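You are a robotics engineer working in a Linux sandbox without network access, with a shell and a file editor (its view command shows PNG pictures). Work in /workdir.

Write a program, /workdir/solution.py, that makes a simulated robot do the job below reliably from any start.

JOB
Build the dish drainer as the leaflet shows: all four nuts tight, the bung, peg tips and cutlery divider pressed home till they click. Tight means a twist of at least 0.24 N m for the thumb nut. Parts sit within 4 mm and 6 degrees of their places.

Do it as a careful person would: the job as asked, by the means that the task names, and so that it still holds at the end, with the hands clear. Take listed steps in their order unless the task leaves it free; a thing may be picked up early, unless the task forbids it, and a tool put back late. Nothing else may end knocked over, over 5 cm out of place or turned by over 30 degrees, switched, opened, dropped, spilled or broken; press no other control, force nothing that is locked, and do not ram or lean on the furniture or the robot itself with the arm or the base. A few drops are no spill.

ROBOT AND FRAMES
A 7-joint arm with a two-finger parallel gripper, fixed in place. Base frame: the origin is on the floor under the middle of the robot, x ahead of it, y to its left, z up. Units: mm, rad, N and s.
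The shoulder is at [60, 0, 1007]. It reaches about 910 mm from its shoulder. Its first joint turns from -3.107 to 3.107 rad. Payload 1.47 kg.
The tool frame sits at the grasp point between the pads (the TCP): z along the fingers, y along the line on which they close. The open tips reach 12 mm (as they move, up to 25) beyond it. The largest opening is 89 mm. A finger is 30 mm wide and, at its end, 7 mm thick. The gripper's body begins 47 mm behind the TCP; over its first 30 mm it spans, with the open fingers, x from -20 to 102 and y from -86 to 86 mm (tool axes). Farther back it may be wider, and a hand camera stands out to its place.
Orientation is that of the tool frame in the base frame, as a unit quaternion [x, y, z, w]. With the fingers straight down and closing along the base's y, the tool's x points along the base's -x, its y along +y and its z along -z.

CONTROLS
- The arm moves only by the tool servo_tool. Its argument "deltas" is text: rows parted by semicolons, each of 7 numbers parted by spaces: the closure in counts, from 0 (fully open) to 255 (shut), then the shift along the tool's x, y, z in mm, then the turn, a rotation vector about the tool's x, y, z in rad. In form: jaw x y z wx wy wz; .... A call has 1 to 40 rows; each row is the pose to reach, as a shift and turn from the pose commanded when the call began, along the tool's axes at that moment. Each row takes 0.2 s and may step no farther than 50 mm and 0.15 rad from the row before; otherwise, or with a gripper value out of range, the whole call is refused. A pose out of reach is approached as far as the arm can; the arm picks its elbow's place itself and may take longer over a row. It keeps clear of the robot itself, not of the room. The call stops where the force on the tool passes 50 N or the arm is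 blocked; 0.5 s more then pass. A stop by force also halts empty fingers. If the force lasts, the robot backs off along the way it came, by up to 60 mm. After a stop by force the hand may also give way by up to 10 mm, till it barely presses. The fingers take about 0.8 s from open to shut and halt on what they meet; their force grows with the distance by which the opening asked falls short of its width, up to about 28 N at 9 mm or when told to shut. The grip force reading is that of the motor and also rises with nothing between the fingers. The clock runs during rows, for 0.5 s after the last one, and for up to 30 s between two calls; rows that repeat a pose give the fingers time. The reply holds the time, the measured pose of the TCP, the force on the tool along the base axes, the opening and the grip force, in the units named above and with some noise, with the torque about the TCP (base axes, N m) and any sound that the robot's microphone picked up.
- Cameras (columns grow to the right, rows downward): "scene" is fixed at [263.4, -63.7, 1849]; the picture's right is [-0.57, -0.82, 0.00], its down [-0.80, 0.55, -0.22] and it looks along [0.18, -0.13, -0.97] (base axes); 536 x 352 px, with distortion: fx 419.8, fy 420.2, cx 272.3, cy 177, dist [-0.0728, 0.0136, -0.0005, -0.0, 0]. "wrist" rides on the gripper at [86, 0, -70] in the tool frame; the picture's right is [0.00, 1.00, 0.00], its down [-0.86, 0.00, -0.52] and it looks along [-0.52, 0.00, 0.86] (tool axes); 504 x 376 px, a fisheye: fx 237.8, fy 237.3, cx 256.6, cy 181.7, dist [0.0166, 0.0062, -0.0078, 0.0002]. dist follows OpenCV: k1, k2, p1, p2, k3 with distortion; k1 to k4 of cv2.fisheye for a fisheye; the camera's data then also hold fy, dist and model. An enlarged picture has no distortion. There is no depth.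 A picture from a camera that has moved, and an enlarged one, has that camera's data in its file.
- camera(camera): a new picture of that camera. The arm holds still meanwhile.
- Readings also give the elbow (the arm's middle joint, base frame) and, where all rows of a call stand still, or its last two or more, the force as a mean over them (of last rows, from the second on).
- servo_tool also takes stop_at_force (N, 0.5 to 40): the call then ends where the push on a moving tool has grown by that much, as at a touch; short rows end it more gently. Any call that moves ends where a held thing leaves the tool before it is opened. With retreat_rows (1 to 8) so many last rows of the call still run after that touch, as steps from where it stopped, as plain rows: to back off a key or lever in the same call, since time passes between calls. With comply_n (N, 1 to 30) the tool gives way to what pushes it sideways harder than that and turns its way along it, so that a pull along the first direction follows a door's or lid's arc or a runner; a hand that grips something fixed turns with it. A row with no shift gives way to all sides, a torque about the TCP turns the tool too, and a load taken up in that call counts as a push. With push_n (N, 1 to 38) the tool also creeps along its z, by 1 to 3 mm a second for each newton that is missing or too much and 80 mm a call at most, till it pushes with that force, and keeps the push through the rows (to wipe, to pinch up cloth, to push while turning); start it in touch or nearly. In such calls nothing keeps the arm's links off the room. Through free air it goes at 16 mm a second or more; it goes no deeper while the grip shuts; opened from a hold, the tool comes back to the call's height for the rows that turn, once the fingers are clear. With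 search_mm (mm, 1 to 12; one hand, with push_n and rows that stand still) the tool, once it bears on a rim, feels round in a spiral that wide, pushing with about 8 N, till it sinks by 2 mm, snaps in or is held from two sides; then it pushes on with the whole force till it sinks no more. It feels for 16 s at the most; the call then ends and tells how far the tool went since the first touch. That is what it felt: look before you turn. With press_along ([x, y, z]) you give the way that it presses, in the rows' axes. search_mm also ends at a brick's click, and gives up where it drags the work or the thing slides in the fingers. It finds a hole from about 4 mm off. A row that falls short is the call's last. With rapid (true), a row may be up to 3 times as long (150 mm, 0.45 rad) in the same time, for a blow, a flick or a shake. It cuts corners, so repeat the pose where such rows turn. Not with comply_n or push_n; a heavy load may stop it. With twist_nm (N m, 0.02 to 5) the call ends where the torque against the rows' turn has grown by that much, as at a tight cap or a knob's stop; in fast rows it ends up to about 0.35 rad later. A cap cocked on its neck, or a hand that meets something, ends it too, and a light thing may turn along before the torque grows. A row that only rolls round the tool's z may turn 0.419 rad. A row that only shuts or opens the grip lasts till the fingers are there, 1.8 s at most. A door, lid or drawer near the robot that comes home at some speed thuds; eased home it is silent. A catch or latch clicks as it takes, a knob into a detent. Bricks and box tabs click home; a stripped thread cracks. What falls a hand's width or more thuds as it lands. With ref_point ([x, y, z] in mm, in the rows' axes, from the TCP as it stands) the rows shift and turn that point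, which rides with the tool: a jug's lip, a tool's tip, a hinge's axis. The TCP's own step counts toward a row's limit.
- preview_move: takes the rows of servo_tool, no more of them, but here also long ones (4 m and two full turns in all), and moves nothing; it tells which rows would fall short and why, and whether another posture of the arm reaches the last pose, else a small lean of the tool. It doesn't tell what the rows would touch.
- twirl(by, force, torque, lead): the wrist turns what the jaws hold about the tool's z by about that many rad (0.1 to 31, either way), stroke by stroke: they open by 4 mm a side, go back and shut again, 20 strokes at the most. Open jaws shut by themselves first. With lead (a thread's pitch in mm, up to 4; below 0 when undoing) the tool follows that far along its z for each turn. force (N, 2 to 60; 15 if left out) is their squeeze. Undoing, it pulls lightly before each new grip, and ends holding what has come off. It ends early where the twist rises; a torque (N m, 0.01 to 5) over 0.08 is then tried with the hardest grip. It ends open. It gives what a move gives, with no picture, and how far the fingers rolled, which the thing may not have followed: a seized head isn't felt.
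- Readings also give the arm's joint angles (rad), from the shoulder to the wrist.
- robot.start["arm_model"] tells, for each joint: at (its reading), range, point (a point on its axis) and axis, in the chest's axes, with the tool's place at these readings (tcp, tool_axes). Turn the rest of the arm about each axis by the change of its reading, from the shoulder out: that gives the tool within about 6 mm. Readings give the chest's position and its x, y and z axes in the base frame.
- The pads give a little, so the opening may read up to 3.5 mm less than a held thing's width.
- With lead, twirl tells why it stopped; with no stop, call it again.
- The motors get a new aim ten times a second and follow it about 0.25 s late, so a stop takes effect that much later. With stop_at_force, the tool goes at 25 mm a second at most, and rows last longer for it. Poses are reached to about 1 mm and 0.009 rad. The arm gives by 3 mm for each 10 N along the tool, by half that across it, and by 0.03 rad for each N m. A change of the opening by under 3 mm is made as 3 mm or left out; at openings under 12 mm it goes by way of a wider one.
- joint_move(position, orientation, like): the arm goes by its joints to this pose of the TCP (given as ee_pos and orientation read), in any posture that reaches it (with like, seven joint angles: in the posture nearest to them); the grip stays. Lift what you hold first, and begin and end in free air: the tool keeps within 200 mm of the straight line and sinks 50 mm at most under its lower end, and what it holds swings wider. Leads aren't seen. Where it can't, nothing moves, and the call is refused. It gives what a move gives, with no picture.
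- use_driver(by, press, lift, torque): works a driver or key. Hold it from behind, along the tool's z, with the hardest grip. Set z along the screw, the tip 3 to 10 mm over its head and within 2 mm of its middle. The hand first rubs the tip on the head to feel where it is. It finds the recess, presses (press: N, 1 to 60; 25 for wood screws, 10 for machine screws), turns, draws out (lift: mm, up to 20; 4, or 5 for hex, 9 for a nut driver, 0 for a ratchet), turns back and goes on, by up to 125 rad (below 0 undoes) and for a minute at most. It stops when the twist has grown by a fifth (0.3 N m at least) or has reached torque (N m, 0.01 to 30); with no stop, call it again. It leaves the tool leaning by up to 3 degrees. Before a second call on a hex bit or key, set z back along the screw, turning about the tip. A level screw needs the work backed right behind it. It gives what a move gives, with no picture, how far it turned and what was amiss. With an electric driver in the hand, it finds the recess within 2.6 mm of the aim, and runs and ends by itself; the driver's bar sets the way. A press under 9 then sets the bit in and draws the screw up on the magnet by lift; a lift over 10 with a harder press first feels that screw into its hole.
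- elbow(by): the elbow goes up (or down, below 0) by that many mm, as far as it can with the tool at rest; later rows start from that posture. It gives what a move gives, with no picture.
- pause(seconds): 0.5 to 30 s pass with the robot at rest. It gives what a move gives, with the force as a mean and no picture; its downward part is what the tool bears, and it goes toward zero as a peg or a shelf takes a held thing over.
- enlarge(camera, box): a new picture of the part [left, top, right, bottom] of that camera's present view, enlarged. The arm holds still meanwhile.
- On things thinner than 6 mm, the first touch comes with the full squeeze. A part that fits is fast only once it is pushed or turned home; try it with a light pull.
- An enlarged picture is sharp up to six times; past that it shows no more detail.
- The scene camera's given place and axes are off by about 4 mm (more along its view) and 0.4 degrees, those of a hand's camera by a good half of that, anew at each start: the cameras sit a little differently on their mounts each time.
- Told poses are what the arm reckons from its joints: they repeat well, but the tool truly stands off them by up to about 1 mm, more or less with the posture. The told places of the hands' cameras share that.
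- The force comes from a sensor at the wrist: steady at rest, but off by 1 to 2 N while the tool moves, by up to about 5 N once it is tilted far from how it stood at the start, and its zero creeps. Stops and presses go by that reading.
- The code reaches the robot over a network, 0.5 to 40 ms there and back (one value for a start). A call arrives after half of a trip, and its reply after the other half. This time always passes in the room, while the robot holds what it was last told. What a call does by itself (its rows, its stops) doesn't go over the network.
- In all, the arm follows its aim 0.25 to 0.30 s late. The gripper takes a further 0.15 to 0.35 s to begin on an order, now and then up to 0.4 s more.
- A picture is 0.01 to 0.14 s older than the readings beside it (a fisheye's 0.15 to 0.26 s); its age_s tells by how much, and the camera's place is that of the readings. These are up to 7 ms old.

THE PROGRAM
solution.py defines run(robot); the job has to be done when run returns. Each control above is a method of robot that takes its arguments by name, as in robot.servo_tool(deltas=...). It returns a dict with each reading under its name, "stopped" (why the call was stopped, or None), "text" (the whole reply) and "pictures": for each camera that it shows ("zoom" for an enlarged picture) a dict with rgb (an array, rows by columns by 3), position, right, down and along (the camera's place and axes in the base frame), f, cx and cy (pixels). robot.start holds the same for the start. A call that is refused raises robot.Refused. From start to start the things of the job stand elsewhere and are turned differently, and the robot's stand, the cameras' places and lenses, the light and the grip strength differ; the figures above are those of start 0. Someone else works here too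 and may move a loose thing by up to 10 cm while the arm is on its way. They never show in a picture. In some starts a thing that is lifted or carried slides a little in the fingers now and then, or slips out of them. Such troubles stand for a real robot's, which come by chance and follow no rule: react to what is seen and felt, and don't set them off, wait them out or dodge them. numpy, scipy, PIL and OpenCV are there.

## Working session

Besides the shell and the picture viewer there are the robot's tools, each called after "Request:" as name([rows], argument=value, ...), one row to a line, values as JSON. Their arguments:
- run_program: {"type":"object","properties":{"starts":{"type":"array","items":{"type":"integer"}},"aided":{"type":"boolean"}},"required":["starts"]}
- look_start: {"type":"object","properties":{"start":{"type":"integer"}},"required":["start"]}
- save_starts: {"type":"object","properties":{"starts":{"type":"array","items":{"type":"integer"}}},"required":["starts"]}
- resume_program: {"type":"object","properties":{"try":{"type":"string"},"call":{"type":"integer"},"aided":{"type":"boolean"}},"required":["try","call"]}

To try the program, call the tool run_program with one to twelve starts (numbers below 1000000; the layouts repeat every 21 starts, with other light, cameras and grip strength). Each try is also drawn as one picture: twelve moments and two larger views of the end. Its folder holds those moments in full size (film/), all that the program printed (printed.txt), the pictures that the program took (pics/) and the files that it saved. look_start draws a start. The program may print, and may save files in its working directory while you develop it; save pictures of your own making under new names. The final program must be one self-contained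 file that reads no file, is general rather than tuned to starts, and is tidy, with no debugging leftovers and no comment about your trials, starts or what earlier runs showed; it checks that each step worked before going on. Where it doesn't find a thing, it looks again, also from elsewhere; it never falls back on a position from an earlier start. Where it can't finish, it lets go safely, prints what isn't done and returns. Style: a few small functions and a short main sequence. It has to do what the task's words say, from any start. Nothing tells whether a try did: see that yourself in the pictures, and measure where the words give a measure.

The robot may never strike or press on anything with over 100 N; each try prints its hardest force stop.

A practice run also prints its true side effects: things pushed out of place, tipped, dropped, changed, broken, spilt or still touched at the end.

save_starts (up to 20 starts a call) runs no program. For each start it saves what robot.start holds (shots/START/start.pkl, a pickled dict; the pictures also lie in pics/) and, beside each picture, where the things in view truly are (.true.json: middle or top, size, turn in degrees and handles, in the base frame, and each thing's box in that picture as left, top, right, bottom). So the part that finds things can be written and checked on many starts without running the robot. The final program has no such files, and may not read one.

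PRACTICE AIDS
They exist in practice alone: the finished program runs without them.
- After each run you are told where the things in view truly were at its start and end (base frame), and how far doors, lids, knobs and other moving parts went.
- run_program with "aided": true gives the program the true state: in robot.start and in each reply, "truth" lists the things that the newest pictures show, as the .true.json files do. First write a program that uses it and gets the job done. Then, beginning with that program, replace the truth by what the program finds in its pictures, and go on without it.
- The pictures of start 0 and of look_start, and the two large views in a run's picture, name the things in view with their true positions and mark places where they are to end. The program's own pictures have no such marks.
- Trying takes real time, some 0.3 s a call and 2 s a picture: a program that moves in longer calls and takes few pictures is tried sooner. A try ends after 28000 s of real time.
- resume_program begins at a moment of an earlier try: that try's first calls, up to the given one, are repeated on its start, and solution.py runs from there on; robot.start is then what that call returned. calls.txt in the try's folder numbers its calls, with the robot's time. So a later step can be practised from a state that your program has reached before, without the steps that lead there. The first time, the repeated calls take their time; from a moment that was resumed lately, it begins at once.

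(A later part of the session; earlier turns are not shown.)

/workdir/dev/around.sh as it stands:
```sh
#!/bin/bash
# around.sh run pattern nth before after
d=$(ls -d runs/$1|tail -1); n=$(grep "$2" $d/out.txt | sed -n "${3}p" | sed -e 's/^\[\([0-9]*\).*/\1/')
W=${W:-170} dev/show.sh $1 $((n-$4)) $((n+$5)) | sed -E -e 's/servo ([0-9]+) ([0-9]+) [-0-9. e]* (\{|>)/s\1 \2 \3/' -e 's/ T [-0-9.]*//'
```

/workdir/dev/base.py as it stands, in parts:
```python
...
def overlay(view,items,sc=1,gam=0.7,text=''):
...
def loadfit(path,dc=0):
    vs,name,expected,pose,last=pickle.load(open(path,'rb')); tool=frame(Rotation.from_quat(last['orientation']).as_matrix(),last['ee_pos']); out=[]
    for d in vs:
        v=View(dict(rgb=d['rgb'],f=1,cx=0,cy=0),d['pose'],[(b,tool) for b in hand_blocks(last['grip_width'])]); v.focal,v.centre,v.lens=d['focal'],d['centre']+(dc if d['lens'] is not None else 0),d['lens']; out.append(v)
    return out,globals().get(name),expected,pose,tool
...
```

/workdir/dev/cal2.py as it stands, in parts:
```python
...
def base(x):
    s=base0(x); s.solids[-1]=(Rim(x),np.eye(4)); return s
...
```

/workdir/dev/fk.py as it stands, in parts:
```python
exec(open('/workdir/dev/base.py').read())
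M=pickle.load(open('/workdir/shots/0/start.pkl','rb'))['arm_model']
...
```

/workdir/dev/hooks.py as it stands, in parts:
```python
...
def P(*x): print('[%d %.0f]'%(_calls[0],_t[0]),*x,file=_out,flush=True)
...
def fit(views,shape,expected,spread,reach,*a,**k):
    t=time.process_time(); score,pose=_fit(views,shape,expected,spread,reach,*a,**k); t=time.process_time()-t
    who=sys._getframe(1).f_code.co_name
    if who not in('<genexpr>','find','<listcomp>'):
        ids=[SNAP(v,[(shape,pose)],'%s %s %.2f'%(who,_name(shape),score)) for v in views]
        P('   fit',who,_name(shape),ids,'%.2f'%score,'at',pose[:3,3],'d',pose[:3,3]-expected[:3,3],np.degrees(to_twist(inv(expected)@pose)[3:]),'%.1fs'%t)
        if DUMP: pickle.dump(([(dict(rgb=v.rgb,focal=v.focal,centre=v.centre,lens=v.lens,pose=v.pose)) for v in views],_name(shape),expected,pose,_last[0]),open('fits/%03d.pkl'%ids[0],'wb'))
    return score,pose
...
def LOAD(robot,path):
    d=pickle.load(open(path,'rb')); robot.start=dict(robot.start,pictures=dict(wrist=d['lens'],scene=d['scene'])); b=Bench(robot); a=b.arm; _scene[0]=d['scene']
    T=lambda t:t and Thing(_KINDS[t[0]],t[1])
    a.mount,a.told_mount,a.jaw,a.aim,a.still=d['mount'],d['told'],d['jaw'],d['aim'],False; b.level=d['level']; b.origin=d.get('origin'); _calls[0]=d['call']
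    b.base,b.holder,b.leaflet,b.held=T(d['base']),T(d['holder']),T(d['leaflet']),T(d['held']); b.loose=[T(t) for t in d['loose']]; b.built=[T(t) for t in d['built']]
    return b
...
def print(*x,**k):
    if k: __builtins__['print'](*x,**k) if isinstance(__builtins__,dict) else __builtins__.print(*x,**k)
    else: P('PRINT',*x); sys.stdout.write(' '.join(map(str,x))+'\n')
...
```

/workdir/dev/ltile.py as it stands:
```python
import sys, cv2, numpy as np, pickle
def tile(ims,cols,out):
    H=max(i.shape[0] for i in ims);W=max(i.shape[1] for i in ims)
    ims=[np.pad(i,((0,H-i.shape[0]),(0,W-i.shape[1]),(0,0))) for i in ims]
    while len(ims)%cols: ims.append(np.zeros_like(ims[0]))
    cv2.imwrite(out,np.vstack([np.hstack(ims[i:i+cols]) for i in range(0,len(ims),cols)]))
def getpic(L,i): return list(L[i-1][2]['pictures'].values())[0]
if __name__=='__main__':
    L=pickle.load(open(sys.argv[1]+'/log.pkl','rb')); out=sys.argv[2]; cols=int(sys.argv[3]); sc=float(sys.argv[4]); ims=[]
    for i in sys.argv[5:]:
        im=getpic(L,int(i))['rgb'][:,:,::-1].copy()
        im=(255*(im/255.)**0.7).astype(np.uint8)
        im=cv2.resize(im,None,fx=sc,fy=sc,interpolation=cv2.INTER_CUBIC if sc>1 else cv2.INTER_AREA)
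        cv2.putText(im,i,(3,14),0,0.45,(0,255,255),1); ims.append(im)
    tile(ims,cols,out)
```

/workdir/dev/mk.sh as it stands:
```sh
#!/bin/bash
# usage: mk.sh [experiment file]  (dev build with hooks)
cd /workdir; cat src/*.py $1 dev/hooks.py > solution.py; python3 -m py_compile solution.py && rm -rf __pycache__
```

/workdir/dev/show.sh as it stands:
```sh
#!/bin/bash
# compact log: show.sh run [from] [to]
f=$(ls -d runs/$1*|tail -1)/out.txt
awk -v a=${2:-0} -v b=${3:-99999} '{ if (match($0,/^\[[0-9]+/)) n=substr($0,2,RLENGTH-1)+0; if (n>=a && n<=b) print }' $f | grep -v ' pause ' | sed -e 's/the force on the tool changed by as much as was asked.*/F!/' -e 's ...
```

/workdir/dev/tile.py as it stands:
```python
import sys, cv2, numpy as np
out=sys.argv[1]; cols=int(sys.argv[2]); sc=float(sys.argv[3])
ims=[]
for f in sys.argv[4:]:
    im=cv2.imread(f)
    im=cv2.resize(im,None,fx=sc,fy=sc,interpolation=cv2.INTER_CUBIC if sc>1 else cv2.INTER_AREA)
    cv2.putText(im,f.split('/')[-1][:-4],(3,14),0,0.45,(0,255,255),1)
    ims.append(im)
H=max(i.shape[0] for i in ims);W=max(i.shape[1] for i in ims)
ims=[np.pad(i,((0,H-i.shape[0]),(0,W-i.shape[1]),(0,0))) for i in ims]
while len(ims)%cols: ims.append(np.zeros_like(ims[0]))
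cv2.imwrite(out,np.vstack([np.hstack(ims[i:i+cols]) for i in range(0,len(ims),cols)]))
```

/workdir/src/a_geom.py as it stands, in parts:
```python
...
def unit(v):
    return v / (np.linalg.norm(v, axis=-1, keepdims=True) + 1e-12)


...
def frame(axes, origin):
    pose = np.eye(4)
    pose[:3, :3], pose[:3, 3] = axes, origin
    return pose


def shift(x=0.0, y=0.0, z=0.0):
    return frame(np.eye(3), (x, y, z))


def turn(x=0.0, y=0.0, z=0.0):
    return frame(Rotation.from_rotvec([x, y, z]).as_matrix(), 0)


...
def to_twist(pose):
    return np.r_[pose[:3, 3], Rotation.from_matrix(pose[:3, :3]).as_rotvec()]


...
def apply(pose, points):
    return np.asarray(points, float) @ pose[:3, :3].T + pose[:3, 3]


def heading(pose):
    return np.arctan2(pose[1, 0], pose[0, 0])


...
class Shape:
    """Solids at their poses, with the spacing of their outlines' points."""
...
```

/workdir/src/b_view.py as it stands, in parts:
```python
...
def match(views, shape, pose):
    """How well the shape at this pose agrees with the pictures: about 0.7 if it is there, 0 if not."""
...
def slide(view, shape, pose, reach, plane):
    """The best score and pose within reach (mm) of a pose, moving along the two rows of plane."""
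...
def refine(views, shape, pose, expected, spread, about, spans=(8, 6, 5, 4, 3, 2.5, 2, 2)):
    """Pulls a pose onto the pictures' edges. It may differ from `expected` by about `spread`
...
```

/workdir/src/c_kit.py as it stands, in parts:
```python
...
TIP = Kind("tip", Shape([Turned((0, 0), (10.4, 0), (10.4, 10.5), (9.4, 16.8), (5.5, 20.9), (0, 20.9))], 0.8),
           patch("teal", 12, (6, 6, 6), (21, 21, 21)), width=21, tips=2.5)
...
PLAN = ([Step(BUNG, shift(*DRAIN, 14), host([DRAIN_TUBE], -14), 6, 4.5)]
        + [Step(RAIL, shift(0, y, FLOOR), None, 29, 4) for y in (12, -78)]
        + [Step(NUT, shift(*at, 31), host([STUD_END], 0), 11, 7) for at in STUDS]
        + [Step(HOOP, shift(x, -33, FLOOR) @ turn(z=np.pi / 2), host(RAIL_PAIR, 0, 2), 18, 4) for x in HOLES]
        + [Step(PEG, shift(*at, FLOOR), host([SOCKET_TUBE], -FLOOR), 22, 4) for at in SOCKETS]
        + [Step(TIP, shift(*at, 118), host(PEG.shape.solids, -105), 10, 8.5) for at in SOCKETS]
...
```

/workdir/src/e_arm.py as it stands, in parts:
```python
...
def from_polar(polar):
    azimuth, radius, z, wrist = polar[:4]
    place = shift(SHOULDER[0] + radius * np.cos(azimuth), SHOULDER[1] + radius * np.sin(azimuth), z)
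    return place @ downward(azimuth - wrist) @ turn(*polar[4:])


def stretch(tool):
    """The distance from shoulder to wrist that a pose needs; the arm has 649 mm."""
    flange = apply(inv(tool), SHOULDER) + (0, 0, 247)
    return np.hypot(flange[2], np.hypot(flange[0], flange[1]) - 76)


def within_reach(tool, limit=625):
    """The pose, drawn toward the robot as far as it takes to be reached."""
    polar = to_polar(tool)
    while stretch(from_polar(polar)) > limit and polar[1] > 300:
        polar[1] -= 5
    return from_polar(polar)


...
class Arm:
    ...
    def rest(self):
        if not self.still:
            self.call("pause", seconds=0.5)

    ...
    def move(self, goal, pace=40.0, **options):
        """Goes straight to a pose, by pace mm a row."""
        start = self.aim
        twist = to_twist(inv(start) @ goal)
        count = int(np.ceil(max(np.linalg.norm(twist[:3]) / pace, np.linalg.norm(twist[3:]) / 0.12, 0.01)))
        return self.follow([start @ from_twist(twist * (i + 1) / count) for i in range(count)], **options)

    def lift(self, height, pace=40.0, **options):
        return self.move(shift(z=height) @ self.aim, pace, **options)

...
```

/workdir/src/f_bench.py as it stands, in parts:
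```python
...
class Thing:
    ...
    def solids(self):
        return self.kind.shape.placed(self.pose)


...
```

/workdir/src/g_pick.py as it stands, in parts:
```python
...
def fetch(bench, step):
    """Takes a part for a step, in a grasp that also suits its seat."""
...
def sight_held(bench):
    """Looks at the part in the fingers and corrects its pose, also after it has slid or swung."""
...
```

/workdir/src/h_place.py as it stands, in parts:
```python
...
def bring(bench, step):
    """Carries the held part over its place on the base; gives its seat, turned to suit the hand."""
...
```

```bash
cd /workdir; dev/around.sh 020_start5 'does not sit' 1 26 -14 | cut -c1-150; grep -E 'inserted tip|heard' runs/020_start5/out.txt | sed -e 's/servo.*>//' -e 's/J[-0-9.,]*//' | cut -c1-130;  python3 dev/tile.py /tmp/t.png 4 0.8 runs/020_start5/fits/{126,127,128,129,130,135,136,137}.jpg; python3 - <<'E'
import json,glob,numpy as np
for s in (12,17,10):
    print(s,[f for f in glob.glob(f'/workdir/shots/{s}/*')+glob.glob(f'/workdir/shots/{s}/pics/*')][:3])
E
```

```text
[561 764]    fit sight_held TIP [127] 0.34 at [521.15 435.64 889.06] d [-0.17 -0.12 -0.24] [ 0.54 -0.56  0.  ] 0.1s
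[561 764]    fit sight_held TIP [128] 0.47 at [518.32 433.36 886.07] d [-3.   -2.4  -3.23] [ 0.11 -0.01  0.  ] 0.2s
[562 764]    fit sight_seat ? [129] 0.87 at [520.56 435.3  857.9 ] d [ 0.03 -0.34  0.  ] [ 0.19 -0.27  0.  ] 0.1s
[563 766]    s1 255 > 524.4 437.7 903.6 F 0.2 0.2 0.3 w 20.1
[564 768]    s12 255 {'stop_at_force': 6} > 524.8 438.4 894.9 F 0.0 0.2 0.9 w 20.9 stopped in row 9: F!
[564 768]    inserted tip [1.1  0.65 6.57] [0.32 0.26 0.09]
[565 769]    s3 255 > 525.2 438.7 894.7 F -0.1 -0.2 8.9 w 20.9
[566 770]    s3 255 > 525.8 439.3 892.1 F 0.1 0.3 13.5 w 20.9
[567 772]    s3 255 > 525.3 439.1 885.6 F 0.1 0.2 14.5 w 20.9
[568 773]    s3 255 > 525.5 440.5 884.6 F 0.2 1.0 21.0 w 20.9
[569 774]    s3 255 > 523.9 436.6 862.0 F 4.2 3.6 0.5 w 20.5
[570 774]    s1 255 > 524.3 437.9 862.1 F 2.2 1.5 0.1 w 20.5
[571 776]    s1 163 > 524.2 437.8 862.1 F 0.1 0.2 0.0 w 31.9
[572 777]    s3 163 > 524.1 438.0 898.9 F 0.1 0.0 -0.1 w 31.9
[573 778]    s1 163 > 523.3 438.0 929.5 F 0.3 0.3 -0.1 w 31.9
[62 101]     519.2 262.0 788.5 F -9.6 -5.2 24.3 T 0.02 w 14.8  heard: snap
[564 768]    inserted tip [1.1  0.65 6.57] [0.32 0.26 0.09]
[606 821]    inserted tip [0.12 0.16 1.49] [ 0.3  -0.09 -0.1 ]
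[608 823]     519.4 434.2 888.5 F -0.3 0.9 10.4 T -0.07 w 20.9  heard: snap stops so far: 1
[635 854]    inserted tip [ 1.1  -0.09  4.79] [-0.31 -0.27 -0.1 ]
[637 856]     563.7 377.8 890.5 F -0.4 1.3 9.1 T -0.09 w 20.9  heard: snap stops so far: 1
12 ['/workdir/shots/12/start.pkl', '/workdir/shots/12/pics', '/workdir/shots/12/pics/000_wrist.true.json']
17 ['/workdir/shots/17/start.pkl', '/workdir/shots/17/pics', '/workdir/shots/17/pics/000_wrist.true.json']
10 ['/workdir/shots/10/start.pkl', '/workdir/shots/10/pics', '/workdir/shots/10/pics/000_wrist.true.json']
```

View /tmp/t.png

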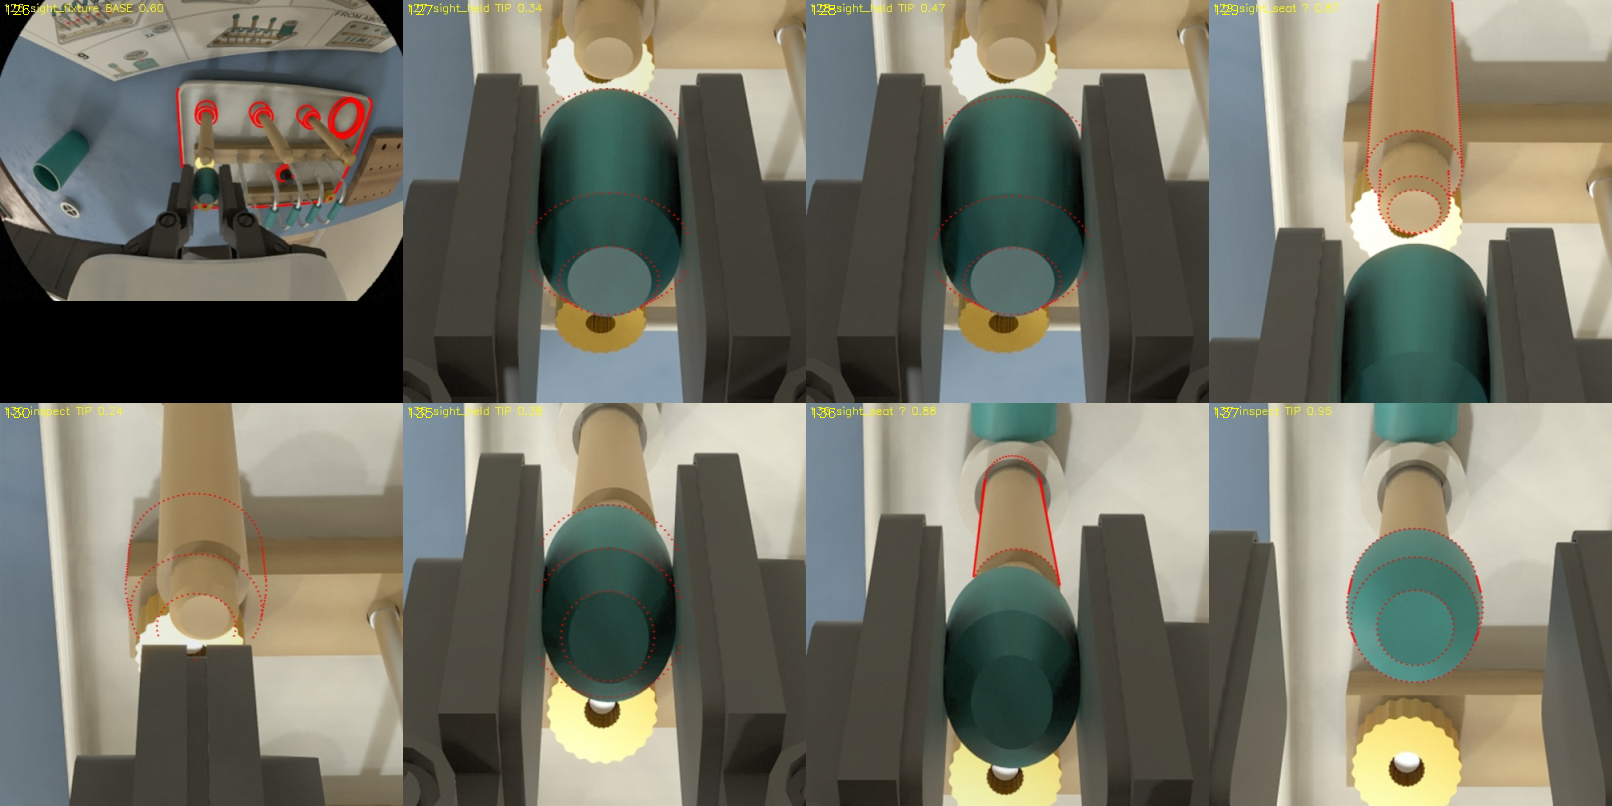

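```bash
cd /workdir; cat > dev/held.py <<'E'
import re,glob,sys,numpy as np
for f in sorted(sum((glob.glob(f'/workdir/runs/{p}*/out.txt') for p in sys.argv[1:]),[])):
    L=[l for l in open(f) if 'fit sight_held' in l]
    for a,b in zip(L[::2],L[1::2]):
        r=[]
        for l in (a,b):
            m=re.search(r'^\[(\d+).*held (\S+) \[(\d+)\] (\S+) at .* d \[(.*?)\] \[(.*?)\]',l); r.append((m[1],m[2],m[3],float(m[4]),np.array(m[5].split(),float),np.array(m[6].split(),float)))
        x=r[1] if r[1][3]>r[0][3]+0.07 else r[0]
        if np.linalg.norm(x[4])>1.2 or np.linalg.norm(x[5])>2 or (x[3]<0.55 and x[1]!='TIP'): print(f.split('/')[-2][2:],*x[:3],r[0][3],r[1][3],x[4].round(1),x[5].round(1))
E
python3 dev/held.py 018 020
```

```text
8_start4 432 HOOP 84 0.74 0.75 [ 0.8 -1.  -0. ] [-0.8  0.1  0.2]
8_start4 508 PEG 108 0.78 0.79 [-0.8 -1.  -0.1] [-0.2  0.5 -0. ]
8_start4 613 TIP 138 0.33 0.48 [-0.7 -0.6 -1.3] [ 0.1 -1.4  0. ]
8_start6 454 HOOP 86 0.72 0.72 [ 0.8 -0.9  0. ] [-1.   0.   0.6]
8_start6 577 TIP 126 0.37 0.48 [-1.5 -1.5 -2.1] [-0.5 -0.7 -0. ]
0_start12 554 PEG 120 0.77 0.77 [-1.3 -0.6  0. ] [-0.4  0.5 -0. ]
0_start13 544 PEG 118 0.7 0.71 [-1.4 -0.3 -0. ] [-0.4  0.7 -0.1]
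0_start13 566 TIP 126 0.34 0.43 [-1.7 -1.6 -2.7] [-0.1 -0.9  0. ]
0_start13 652 CUP 146 0.86 0.86 [-1.2  0.3 -0.4] [-0.2  0.1 -0. ]
0_start14 176 NUT 39 0.6 0.67 [-0.3 -0.5 -2.2] [-0.2  0.6  0. ]
0_start15 423 HOOP 80 0.67 0.69 [-0.4 -1.4 -0. ] [-0.7  0.2  0.2]
0_start15 574 TIP 128 0.3 0.41 [-1.2 -0.2 -1.8] [-1.8 -1.   0. ]
0_start16 119 RAIL 30 0.54 0.67 [0.3 0.3 0.5] [-0.1 -4.6  0.3]
0_start16 137 RAIL 36 0.55 0.67 [0.4 0.3 2.1] [-0.1 -4.4  0.2]
0_start17 115 NUT 31 0.53 0.48 [-0.2 -0.4 -0.2] [-0.6 -0.4 -0. ]
0_start17 474 HOOP 95 0.35 0.52 [-8.   0.4 -0.8] [-0.6 -4.  -0.7]
0_start17 485 HOOP 98 0.53 0.57 [ 1.9  1.1 -0.1] [-0.8  1.2 -0. ]
0_start17 584 TIP 130 0.27 0.36 [-1.   0.2 -2. ] [-0.8 -1.5  0. ]
0_start18 446 HOOP 88 0.2 0.51 [ 3.7  0.1 -5.1] [ 0.1 -1.1 -0.2]
0_start18 457 HOOP 91 0.46 0.45 [-0.2 -0.3 -0. ] [-0.2  0.1 -0.3]
0_start18 469 HOOP 95 0.35 0.38 [-2.6 -1.7  0.3] [-1.   0.5  0.2]
0_start5 561 TIP 128 0.34 0.47 [-3.  -2.4 -3.2] [ 0.1 -0.   0. ]
0_start5 603 TIP 135 0.29 0.38 [-0.4 -0.1 -3.1] [ 0.  -1.  -0.1]
0_start7 396 HOOP 72 0.57 0.76 [-1.  -7.4 -8.6] [-2.4  2.5  0.2]
0_start7 448 HOOP 87 0.77 0.7 [-4.1  1.5  0.2] [2.4 0.4 0.3]
0_start7 459 HOOP 92 0.63 0.76 [-3.4  1.  -3.3] [ 2.1  0.8 -0.2]
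0_start8 561 TIP 126 0.27 0.37 [-3.  -0.3 -3.1] [-2.6 -1.5 -0. ]
0_start9 386 HOOP 70 0.8 0.65 [-2.6  2.1  0.3] [ 1.9 -0.1  0.5]
```

```bash
cd /workdir; python3 dev/tile.py /tmp/t.png 5 0.65 runs/020_start7/fits/{071,072,087,088,092}.jpg runs/020_start17/fits/{094,095,098}.jpg runs/020_start18/fits/{087,088,091,095}.jpg runs/020_start9/fits/070.jpg runs/020_start14/fits/039.jpg runs/020_start17/fits/031.jpg;  dev/around.sh 020_start7 'hoop slipped' 1 -7 24 | cut -c1-150
```

```text
dev/around.sh: line 4: n--7: arithmetic syntax error in expression (error token is "7")
```

View /tmp/t.png

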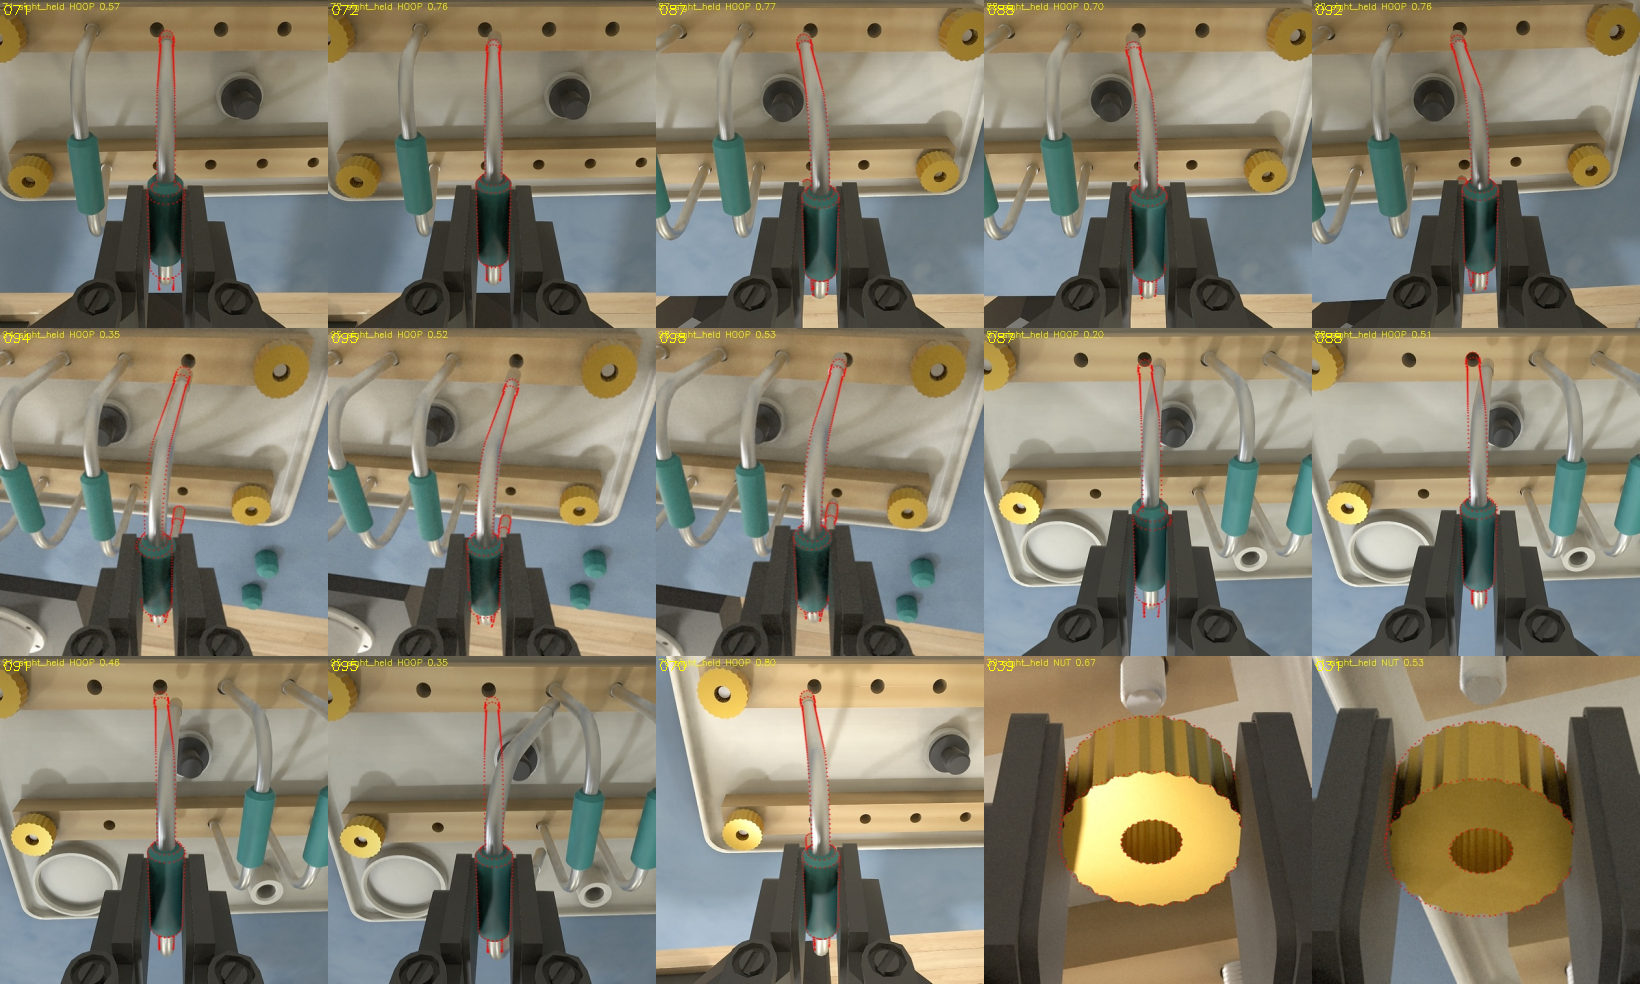

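```bash
cd /workdir; cat > /tmp/s.py <<'E'
exec(open('/workdir/dev/base.py').read())
for s in ('020_start12','020_start17'):
    prev=None
    for f in sorted(glob.glob(f'runs/{s}/state_*.pkl'),key=lambda n:int(n.split('_')[-1][:-4])):
        d=pickle.load(open(f,'rb')); t=sorted(tuple((p[:2,3]/8).round()*8) for n,p in d['loose'] if n=='tip')
        if prev is None or len(t)!=len(prev) or np.abs(np.array(t)-prev).max()>17: print(f,np.array(t).tolist())
        prev=np.array(t)
import re
inv=np.linalg.inv
S={}
def sq(sx,sy):
    if (sx,sy) not in S: S[sx,sy]=Shape([(TIP.shape.solids[0][0],np.diag([sx,sy,1,1]))],0.8)
    return S[sx,sy]
ims=[]
for f in sorted(glob.glob('runs/0[12][80]*/out.txt')):
    L=[l for l in open(f) if 'fit sight_held TIP' in l][::2]
    for l in L:
        n=int(re.search(r'TIP \[(\d+)',l)[1]); p=f.replace('out.txt','fits/%03d.pkl'%n)
        views,_,exp,pose,tool=loadfit(p); w=pickle.load(open(p,'rb'))[4]['grip_width']
        y=tool[:3,1]; z=exp[:3,2]; x=unit(np.cross(y,z)); e=frame(np.c_[x,np.cross(z,x),z],exp[:3,3])
        best=max(((slide(views[0],sq(sx,sy),e,1.5,tool[:3,[0,1]].T),sx,sy) for sx in (1,1.04,1.08,1.12,1.16) for sy in (0.76,0.8,0.84,0.88,0.92,0.96)),key=lambda t:t[0][0])
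        (sc,po),sx,sy=best
        po2=refine(views,sq(sx,sy),po,e,(0.7,0.2,0.3,0.008,0.015,0.01),e)
        print(f[5:16],n,w,sx,sy,'%.2f %.2f'%(sc,match(views,sq(sx,sy),po2)),(inv(e)@po2)[:3,3],'pitch %.2f'%np.arccos(-tool[2,2].clip(-1,1)))
        ims.append(overlay(views[0],[(sq(sx,sy),po2)]))
cv2.imwrite('/tmp/t.png',np.vstack([np.hstack([cv2.resize(i,(400,400)) for i in ims[k:k+4]]) for k in (0,len(ims)-4)]))
E
python3 /tmp/s.py
```

```text
runs/020_start12/state_31.pkl [[824.0, 88.0], [856.0, 208.0], [896.0, 136.0]]
runs/020_start12/state_588.pkl [[856.0, 216.0], [896.0, 136.0]]
runs/020_start12/state_617.pkl [[896.0, 136.0]]
runs/020_start17/state_27.pkl [[232.0, -344.0], [288.0, -344.0], [728.0, -560.0]]
runs/020_start17/state_594.pkl [[232.0, -336.0], [728.0, -560.0]]
runs/020_start17/state_622.pkl [[728.0, -560.0]]
018_start4/ 123 17.9 1 0.88 0.80 0.79 [-0.2   0.21 -0.05] pitch 0.00
018_start4/ 130 17.9 1 0.88 0.81 0.81 [-0.18  0.27 -0.08] pitch 0.00
018_start4/ 137 17.9 1 0.88 0.84 0.83 [ 0.03 -0.03  0.03] pitch 0.01
018_start6/ 125 18.0 1 0.88 0.81 0.81 [-0.1  -0.03  0.16] pitch 0.01
018_start6/ 132 18.0 1 0.88 0.84 0.83 [-0.39  0.14 -0.03] pitch 0.00
018_start6/ 139 18.0 1 0.88 0.87 0.87 [-0.08  0.02 -0.17] pitch 0.60
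020_start12 127 18.1 1 0.88 0.88 0.88 [0.11 0.09 0.05] pitch 0.30
020_start12 134 17.6 1 0.88 0.89 0.88 [ 0.23  0.08 -0.01] pitch 0.60
020_start13 125 18.0 1 0.84 0.79 0.78 [-0.75 -0.08  0.31] pitch 0.00
020_start13 132 18.0 1 0.88 0.75 0.76 [-0.17 -0.31  0.05] pitch 0.30
020_start13 139 18.0 1 0.88 0.88 0.88 [ 0.25 -0.18  0.12] pitch 0.59
020_start14 123 17.7 1 0.84 0.83 0.79 [-0.44  0.24  0.63] pitch 0.01
020_start14 130 17.3 1 0.84 0.79 0.79 [-0.66  0.38  0.52] pitch 0.30
020_start14 137 17.7 1 0.84 0.86 0.87 [-0.12  0.31  0.59] pitch 0.59
020_start15 127 17.5 1 0.84 0.83 0.84 [-0.1   0.08  0.15] pitch 0.01
020_start15 134 17.5 1 0.84 0.82 0.81 [-0.78 -0.34 -0.08] pitch 0.00
020_start15 141 17.5 1 0.84 0.87 0.87 [-0.58 -0.07  0.27] pitch 0.45
020_start17 129 17.7 1 0.84 0.81 0.79 [-0.52  0.57  0.27] pitch 0.00
020_start17 136 17.7 1 0.84 0.80 0.79 [-0.28  0.16  0.28] pitch 0.00
020_start5/ 127 17.5 1 0.84 0.90 0.89 [-0.24  0.06  0.5 ] pitch 0.01
020_start5/ 134 17.1 1 0.84 0.88 0.89 [-0.46 -0.13  0.27] pitch 0.45
020_start5/ 141 17.5 1 0.84 0.89 0.88 [ 0.01 -0.07  0.29] pitch 0.45
020_start8/ 125 17.6 1 0.84 0.79 0.78 [-0.2   0.27  0.49] pitch 0.01
020_start8/ 132 17.6 1 0.84 0.79 0.77 [-0.09  0.18  0.32] pitch 0.00
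020_start8/ 139 17.2 1 0.84 0.79 0.79 [-0.12  0.09  0.49] pitch 0.29
```

View /tmp/t.png

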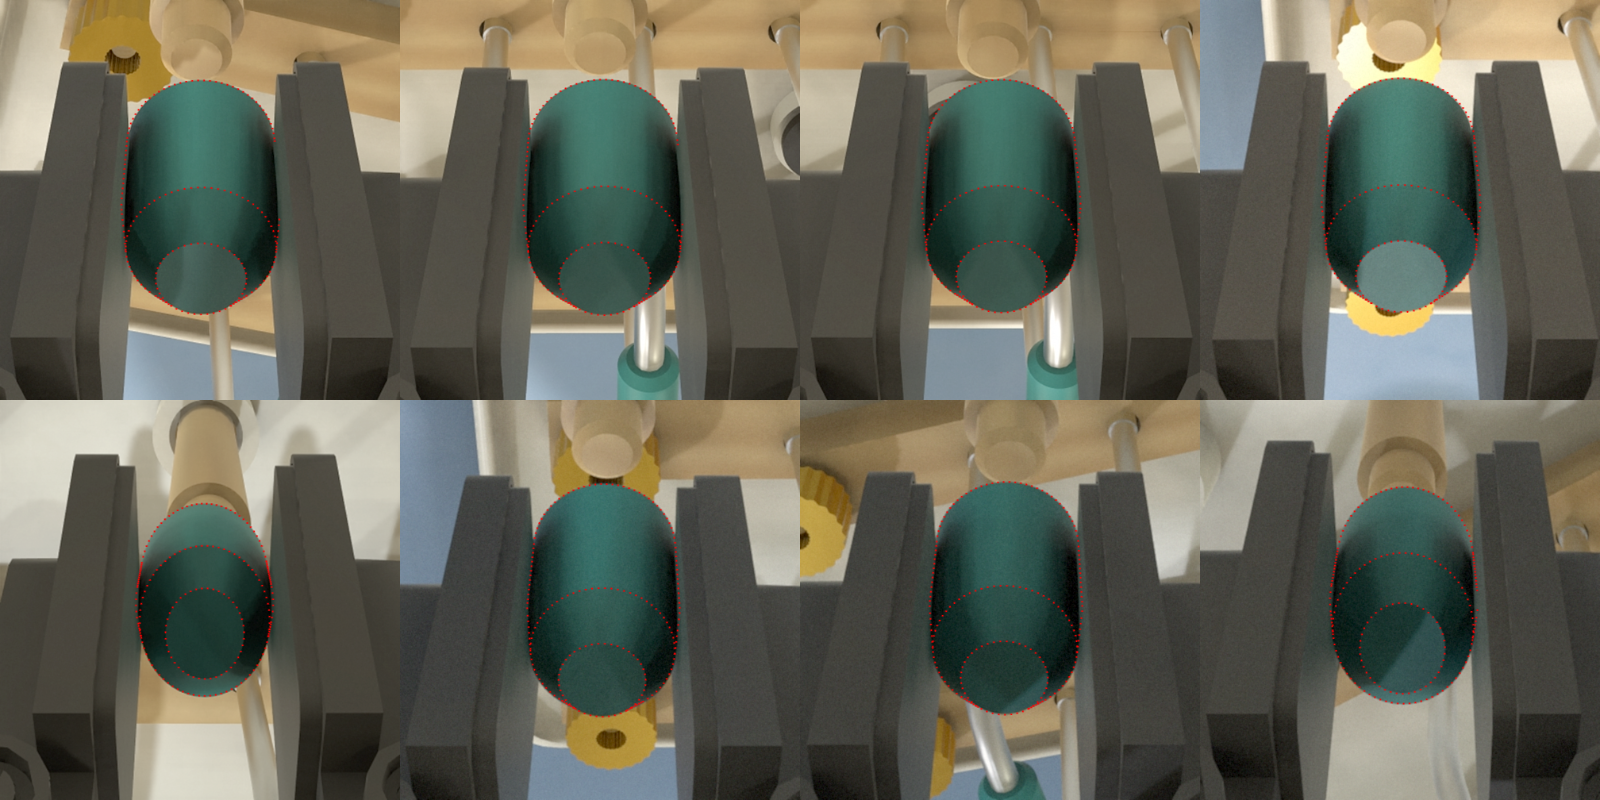

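```bash
cd /workdir; ls runs/020_start16/*.pkl; grep -h 'inserted rail' runs/0[12][80]*/out.txt | cut -d' ' -f8- | head -30; cat > dev/x1.py <<'E'
def run(robot):
    b=LOAD(robot,sorted(__import__('glob').glob('/workdir/runs/020_start16/state_5*.pkl'))[0]); arm=b.arm
    step=PLAN[1]; fetch(b,step); seat=bring(b,step); sight_held(b); held=b.held
    def err(): 
        e=inv(seat)@arm.tool@held.pose; return apply(e,(120,0,0))-(120,0,0),apply(e,(-120,0,0))+(120,0,0)
    for k in range(10):
        arm.move(shift(z=40)@seat@shift(0.3*k,0.2*k)@turn(z=0.002*k)@inv(held.pose)); P('GRID',k,arm.tool[:3,3],'%.4f'%heading(arm.tool),*err())
    for dy,yaw in ((0,0),(1,0.008),(1.5,0.012),(-1.5,0.012)):
        goal=seat@shift(0,dy)@turn(z=yaw)@inv(held.pose)
        arm.move(shift(z=33)@goal); arm.rest(); f0,t0=np.array(arm.now['force']),np.array(arm.now['torque'])
        for z in (30,28.5,27,25.5,24):
            arm.move(shift(z=z)@goal); R=seat[:3,:3].T; P('STEP',dy,yaw,z,*err(),'F',R@(arm.now['force']-f0),'T',R@(arm.now['torque']-t0))
        arm.move(shift(z=47)@goal,2,stop_at_force=6); P('UP',arm.now['force'],*err()); sight_held(b)
    arm.lift(200)
    for r in (860,872,880,886,892):
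        T=from_polar([0.2,r-10,b.level+25,0,0,1.0,0]); 
        rows=[to_twist(inv(arm.aim)@p) for p in (shift(z=150)@within_reach(T,600),shift(z=30)@T,T)]
        P('PREVIEW',r,stretch(T),robot.preview_move(deltas=';'.join('255 '+' '.join('%.4f'%v for v in t) for t in rows))['text'][-300:])
E
dev/mk.sh dev/x1.py
```

```text
runs/020_start16/state_30.pkl
runs/020_start16/state_58.pkl
[ 0.36  0.28 -0.09] [ 0.1  -0.11  0.07]
[0.07 1.06 0.05] [ 0.16 -0.01  0.08]
[-0.1   0.18  0.13] [-0.08 -0.07 -0.09]
[ 0.67  0.4  -0.23] [ 0.18 -0.19 -0.09]
[ 0.04  0.55 -0.21] [0.15 0.13 0.19]
[-0.24  0.09 -0.02] [-0.21 -0.13  0.1 ]
[ 0.31  0.11 -0.46] [ 0.13 -0.27 -0.06]
[ 0.26 -0.4  -0.17] [ 0.02 -0.06  0.06]
[ 0.37 -0.55 -0.18] [-0.02 -0.19 -0.16]
[ 0.53  0.17 -0.07] [ 0.16  0.17 -0.24]
[-0.15  0.39 -0.  ] [-0.01 -0.07 -0.05]
[-0.2   0.2  -0.22] [ 0.25 -0.03  0.14]
[ 0.02 -0.08 -0.27] [-0.04  0.03 -0.14]
[ 0.25  0.11 -0.25] [-0.11 -0.09 -0.04]
[-0.31 -0.21 -0.16] [ 0.02  0.15 -0.06]
[ 0.57  0.17 -0.12] [-0.16 -0.05 -0.07]
[ 0.21  0.56 -0.45] [-0.02 -0.11  0.09]
[ 0.11 -0.41 -0.12] [0.03 0.16 0.11]
[-0.14  0.68  0.16] [ 0.03 -0.02 -0.19]
[-0.32  0.49  0.2 ] [ 0.21 -0.06  0.16]
[-0.06  0.86 -0.05] [ 0.05 -0.02  0.08]
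[-0.23  0.22 -0.32] [ 0.12 -0.03 -0.1 ]
[0.04 0.55 0.13] [0.17 0.2  0.12]
[ 0.48  0.65 -0.16] [ 0.07  0.04 -0.01]
[ 0.1   0.81 -0.17] [ 0.2  -0.02  0.16]
[0.16 0.14 0.12] [-0.07  0.29  0.18]
[-3.29  5.93 -1.49] [-0.17 -0.05  1.2 ]
```

Request:
resume_program(try="020_start16", call=58)

```text
start 16: the program ran to its end; ended at 171 s after 72 calls; force stops 0; side effects: dr rail0 is still touched; picture: runs/021_start16/film.png
truly, at the start (base frame, mm): dish drainer base middle [478.0, 366.0, 761.0], turned -45.0 degrees; bamboo rail middle [274.0, 502.0, 749.0], turned 50.0 degrees; bamboo rail middle [137.0, 707.0, 749.0], turned 144.0 degrees; plate hoop middle [597.0, 141.0, 795.0], turned -45.0 degrees; plate hoop middle [623.0, 115.0, 795.0], turned -45.0 degrees; plate hoop middle [648.0, 90.0, 795.0], turned -45.0 degrees; plate hoop middle [670.0, 67.0, 795.0], turned -45.0 degrees; plate hoop middle [699.0, 39.0, 795.0], turned -45.0 degrees; glass peg middle [675.0, 204.0, 801.0], turned -45.0 degrees; glass peg middle [717.0, 162.0, 801.0], turned -45.0 degrees; glass peg middle [759.0, 119.0, 801.0], turned -45.0 degrees; cutlery cup middle [380.0, 739.0, 790.0], turned 114.0 degrees; drain bung middle [575.0, 6.0, 753.0], turned -129.0 degrees; thumb nut middle [355.0, 216.0, 748.0], turned -168.0 degrees; thumb nut middle [233.0, 374.0, 748.0], turned -41.0 degrees; thumb nut middle [470.0, 142.0, 748.0], turned -169.0 degrees
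truly, at the end (base frame, mm): dish drainer base middle [478.0, 366.0, 761.0], turned -45.0 degrees; bamboo rail middle [485.0, 373.0, 1008.0], turned -44.0 degrees; bamboo rail middle [137.0, 707.0, 749.0], turned 144.0 degrees; plate hoop middle [597.0, 141.0, 795.0], turned -45.0 degrees; plate hoop middle [623.0, 115.0, 795.0], turned -45.0 degrees; plate hoop middle [648.0, 90.0, 795.0], turned -45.0 degrees; plate hoop middle [670.0, 67.0, 795.0], turned -45.0 degrees; plate hoop middle [699.0, 39.0, 795.0], turned -45.0 degrees; glass peg middle [675.0, 204.0, 801.0], turned -45.0 degrees; glass peg middle [717.0, 162.0, 801.0], turned -45.0 degrees; glass peg middle [759.0, 119.0, 801.0], turned -45.0 degrees; cutlery cup middle [380.0, 739.0, 790.0], turned 114.0 degrees; drain bung middle [467.0, 330.0, 767.0], turned 51.0 degrees; thumb nut middle [355.0, 216.0, 748.0], turned -168.0 degrees; thumb nut middle [233.0, 374.0, 748.0], turned -41.0 degrees; thumb nut middle [470.0, 142.0, 748.0], turned -169.0 degrees
```

```bash
cd /workdir; grep -E 'GRID|STEP|UP|PREVIEW|sight_|Error' -A0 runs/021*/out.txt | grep -v '^--' | cut -c1-200; grep -A4 PREVIEW runs/021*/out.txt | cut -c1-250 | tail -14
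```

```text
[73 122]    fit sight_fixture BASE [3] 0.78 at [476.97 366.78 740.37] d [-0.06  0.    0.07] [ 0.03  0.1  -0.02] 0.2s
[74 122]    fit sight_held RAIL [4] 0.81 at [485.98 375.09 800.2 ] d [-0.16  0.01  0.  ] [0.07 0.03 0.41] 0.1s
[74 122]    fit sight_held RAIL [5] 0.81 at [485.97 375.11 800.18] d [-0.18  0.02 -0.02] [0.07 0.05 0.4 ] 0.2s
[75 123] GRID 0 [484.9 375.5 820.9] -0.7877 [-0.67 -0.52 39.73] [-0.66 -0.26 39.68]
[76 124] GRID 1 [486.7 375.5 820.4] -0.7877 [ 0.56  0.73 39.01] [ 0.56  0.98 39.4 ]
[77 124] GRID 2 [486.5 375.6 820.5] -0.7877 [ 0.4   0.68 39.33] [ 0.4   0.94 39.28]
[78 125] GRID 3 [486.6 375.5 820.2] -0.7777 [ 0.46  1.91 38.72] [ 0.48 -0.24 39.29]
[79 126] GRID 4 [487.4 374.4 821.1] -0.7777 [ 1.81  1.69 39.62] [ 1.82 -0.45 40.19]
[80 127] GRID 5 [487.3 374.5 821.1] -0.7777 [ 1.74  1.66 39.93] [ 1.75 -0.48 39.88]
[81 127] GRID 6 [488.  375.4 820.8] -0.7777 [ 1.6   2.79 39.63] [ 1.61  0.65 39.58]
[82 128] GRID 7 [487.9 375.3 820.7] -0.7777 [ 1.6   2.65 39.53] [ 1.61  0.51 39.48]
[83 129] GRID 8 [488.6 374.8 820.6] -0.7707 [ 2.37  3.67 39.11] [ 2.4  -0.17 39.69]
[84 130] GRID 9 [488.6 374.8 820.6] -0.7707 [ 2.44  3.64 39.43] [ 2.47 -0.2  39.38]
[87 132] STEP 0 0 30 [-0.29  0.02 29.61] [-0.29  0.28 30.  ] F [-0.21  0.07 -0.3 ] T [-0.02 -0.05  0.  ]
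[88 133] STEP 0 0 28.5 [-0.22  0.38 28.31] [-0.22  0.63 28.7 ] F [-0.07  0.21  0.5 ] T [-0.02 -0.02  0.  ]
[89 134] STEP 0 0 27 [-0.29  0.16 27.01] [-0.29  0.42 27.4 ] F [-0.35 -0.07 -0.1 ] T [-0.02 -0.06  0.02]
[90 134] STEP 0 0 25.5 [-0.22  0.09 25.21] [-0.22  0.35 25.6 ] F [0.   0.28 0.5 ] T [-0.06 -0.01  0.02]
[91 135] STEP 0 0 24 [-0.43 -0.12 23.61] [-0.43  0.14 24.  ] F [0.5  0.21 0.3 ] T [-0.04  0.06  0.  ]
[92 138] UP [0.5, 0.4, -0.9] [-0.38  0.05 46.73] [-0.38  0.3  46.68]
[94 139]    fit sight_held RAIL [6] 0.81 at [485.29 375.71 799.69] d [ 0.01  0.02 -0.01] [-0.01  0.02  0.01] 0.1s
[94 139]    fit sight_held RAIL [7] 0.81 at [485.29 375.72 799.67] d [ 0.01  0.02 -0.03] [-0.01  0.03  0.01] 0.2s
[97 142] STEP 1 0.008 30 [-0.08  2.19 30.16] [-0.07 -0.01 30.63] F [ 0.5   0.63 -0.3 ] T [-0.08  0.07  0.01]
[98 142] STEP 1 0.008 28.5 [-0.22  2.05 28.96] [-0.21 -0.15 29.43] F [0.28 0.28 0.  ] T [-0.04  0.04  0.  ]
[99 143] STEP 1 0.008 27 [-0.12  2.27 28.81] [-0.1   0.07 27.77] F [-0.28  0.    1.2 ] T [-0.04 -0.16 -0.03]
[100 144] STEP 1 0.008 25.5 [ 0.08  2.44 27.44] [ 0.09  0.24 25.94] F [-0.42  0.43  1.8 ] T [-0.11 -0.23 -0.03]
[101 144] STEP 1 0.008 24 [-0.19  1.98 25.51] [-0.18  0.23 24.47] F [-0.28  0.14  1.7 ] T [-0.04 -0.2   0.01]
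[102 147] UP [-0.1, 0.8, -0.9] [ 0.25  1.93 47.28] [ 0.26 -0.27 47.3 ]
[104 148]    fit sight_held RAIL [8] 0.84 at [486.28 375.75 800.37] d [ 0.09  0.05 -0.02] [-0.06 -1.37 -0.  ] 0.1s
[104 148]    fit sight_held RAIL [9] 0.85 at [486.31 375.73 800.41] d [0.11 0.02 0.02] [-0.06 -1.46  0.  ] 0.2s
[107 151] STEP 1.5 0.012 30 [ 0.71  2.75 30.51] [ 0.72  1.   29.05] F [ 0.07  0.07 -0.3 ] T [-0.01  0.02  0.  ]
[108 152] STEP 1.5 0.012 28.5 [-0.21  3.91 28.26] [-0.18  0.2  28.5 ] F [0.35 0.21 0.2 ] T [-0.02  0.04 -0.02]
[109 153] STEP 1.5 0.012 27 [ 0.2   3.58 28.31] [ 0.23  0.31 26.85] F [0.07 0.21 1.1 ] T [-0.03 -0.1  -0.01]
[110 154] STEP 1.5 0.012 25.5 [-0.03  3.74 27.03] [ 0.    0.47 25.13] F [-0.64  0.07  2.1 ] T [-0.02 -0.23 -0.01]
[111 154] STEP 1.5 0.012 24 [-0.1   3.81 25.03] [-0.07  0.55 23.13] F [-0.57  0.14  2.3 ] T [-0.   -0.21  0.02]
[112 157] UP [0.2, 0.6, -1.1] [ 0.31  2.86 47.25] [ 0.33 -0.41 47.31]
[114 158]    fit sight_held RAIL [10] 0.86 at [486.7  375.61 800.19] d [ 0.28 -0.33 -0.09] [ 0.02 -1.77  0.04] 0.1s
[114 158]    fit sight_held RAIL [11] 0.86 at [486.72 375.59 800.19] d [ 0.31 -0.35 -0.1 ] [ 0.02 -1.84  0.04] 0.2s
[117 161] STEP -1.5 0.012 30 [ 0.26  0.73 30.46] [ 0.29 -3.14 30.17] F [ 0.14 -0.   -0.2 ] T [-0.02  0.04  0.  ]
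[118 162] STEP -1.5 0.012 28.5 [-0.4   0.85 28.67] [-0.36 -3.01 28.56] F [ 0.14 -0.14  0.6 ] T [ 0.04  0.08 -0.01]
[119 162] STEP -1.5 0.012 27 [-0.35  0.59 27.93] [-0.33 -2.84 28.7 ] F [ 0.35 -0.64  2.3 ] T [0.   0.25 0.07]
[120 163] STEP -1.5 0.012 25.5 [-0.3   0.61 28.15] [-0.28 -2.81 28.48] F [-0.01 -1.84  4.4 ] T [-0.02  0.11 -0.04]
[121 164] STEP -1.5 0.012 24 [-0.23  0.6  28.15] [-0.21 -2.38 28.48] F [-0.3  -3.82  8.1 ] T [-0.06  0.13 -0.09]
[122 167] UP [0.2, 0.6, -1.0] [ 0.41  0.51 47.16] [ 0.43 -2.92 46.86]
[124 168]    fit sight_held RAIL [12] 0.86 at [484.81 374.26 800.17] d [-0.06  0.11  0.06] [-0.02  0.12 -0.08] 0.1s
[124 168]    fit sight_held RAIL [13] 0.87 at [484.84 374.24 800.23] d [-0.03  0.09  0.12] [-0.02  0.1  -0.08] 0.2s
[126 171] PREVIEW 860 625.2723213510442 every row is in reach
[127 171] PREVIEW 872 636.8168688436879 every row is in reach
[128 171] PREVIEW 880 644.5224771161844 every row is in reach
[129 171] PREVIEW 886 650.3063491970995 every row is in reach
[130 171] PREVIEW 892 656.0941030859351 would fall short: row 3 (row 3: the arm is stretched; short by 27.0 mm and 0.0 rad; no clear posture reaches the last pose from here)
[126 171] PREVIEW 860 625.2723213510442 every row is in reach
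[127 171] PREVIEW 872 636.8168688436879 every row is in reach
[128 171] PREVIEW 880 644.5224771161844 every row is in reach
[129 171] PREVIEW 886 650.3063491970995 every row is in reach
[130 171] PREVIEW 892 656.0941030859351 would fall short: row 3 (row 3: the arm is stretched; short by 27.0 mm and 0.0 rad; no clear posture reaches the last pose from here)
[130 171] end
```

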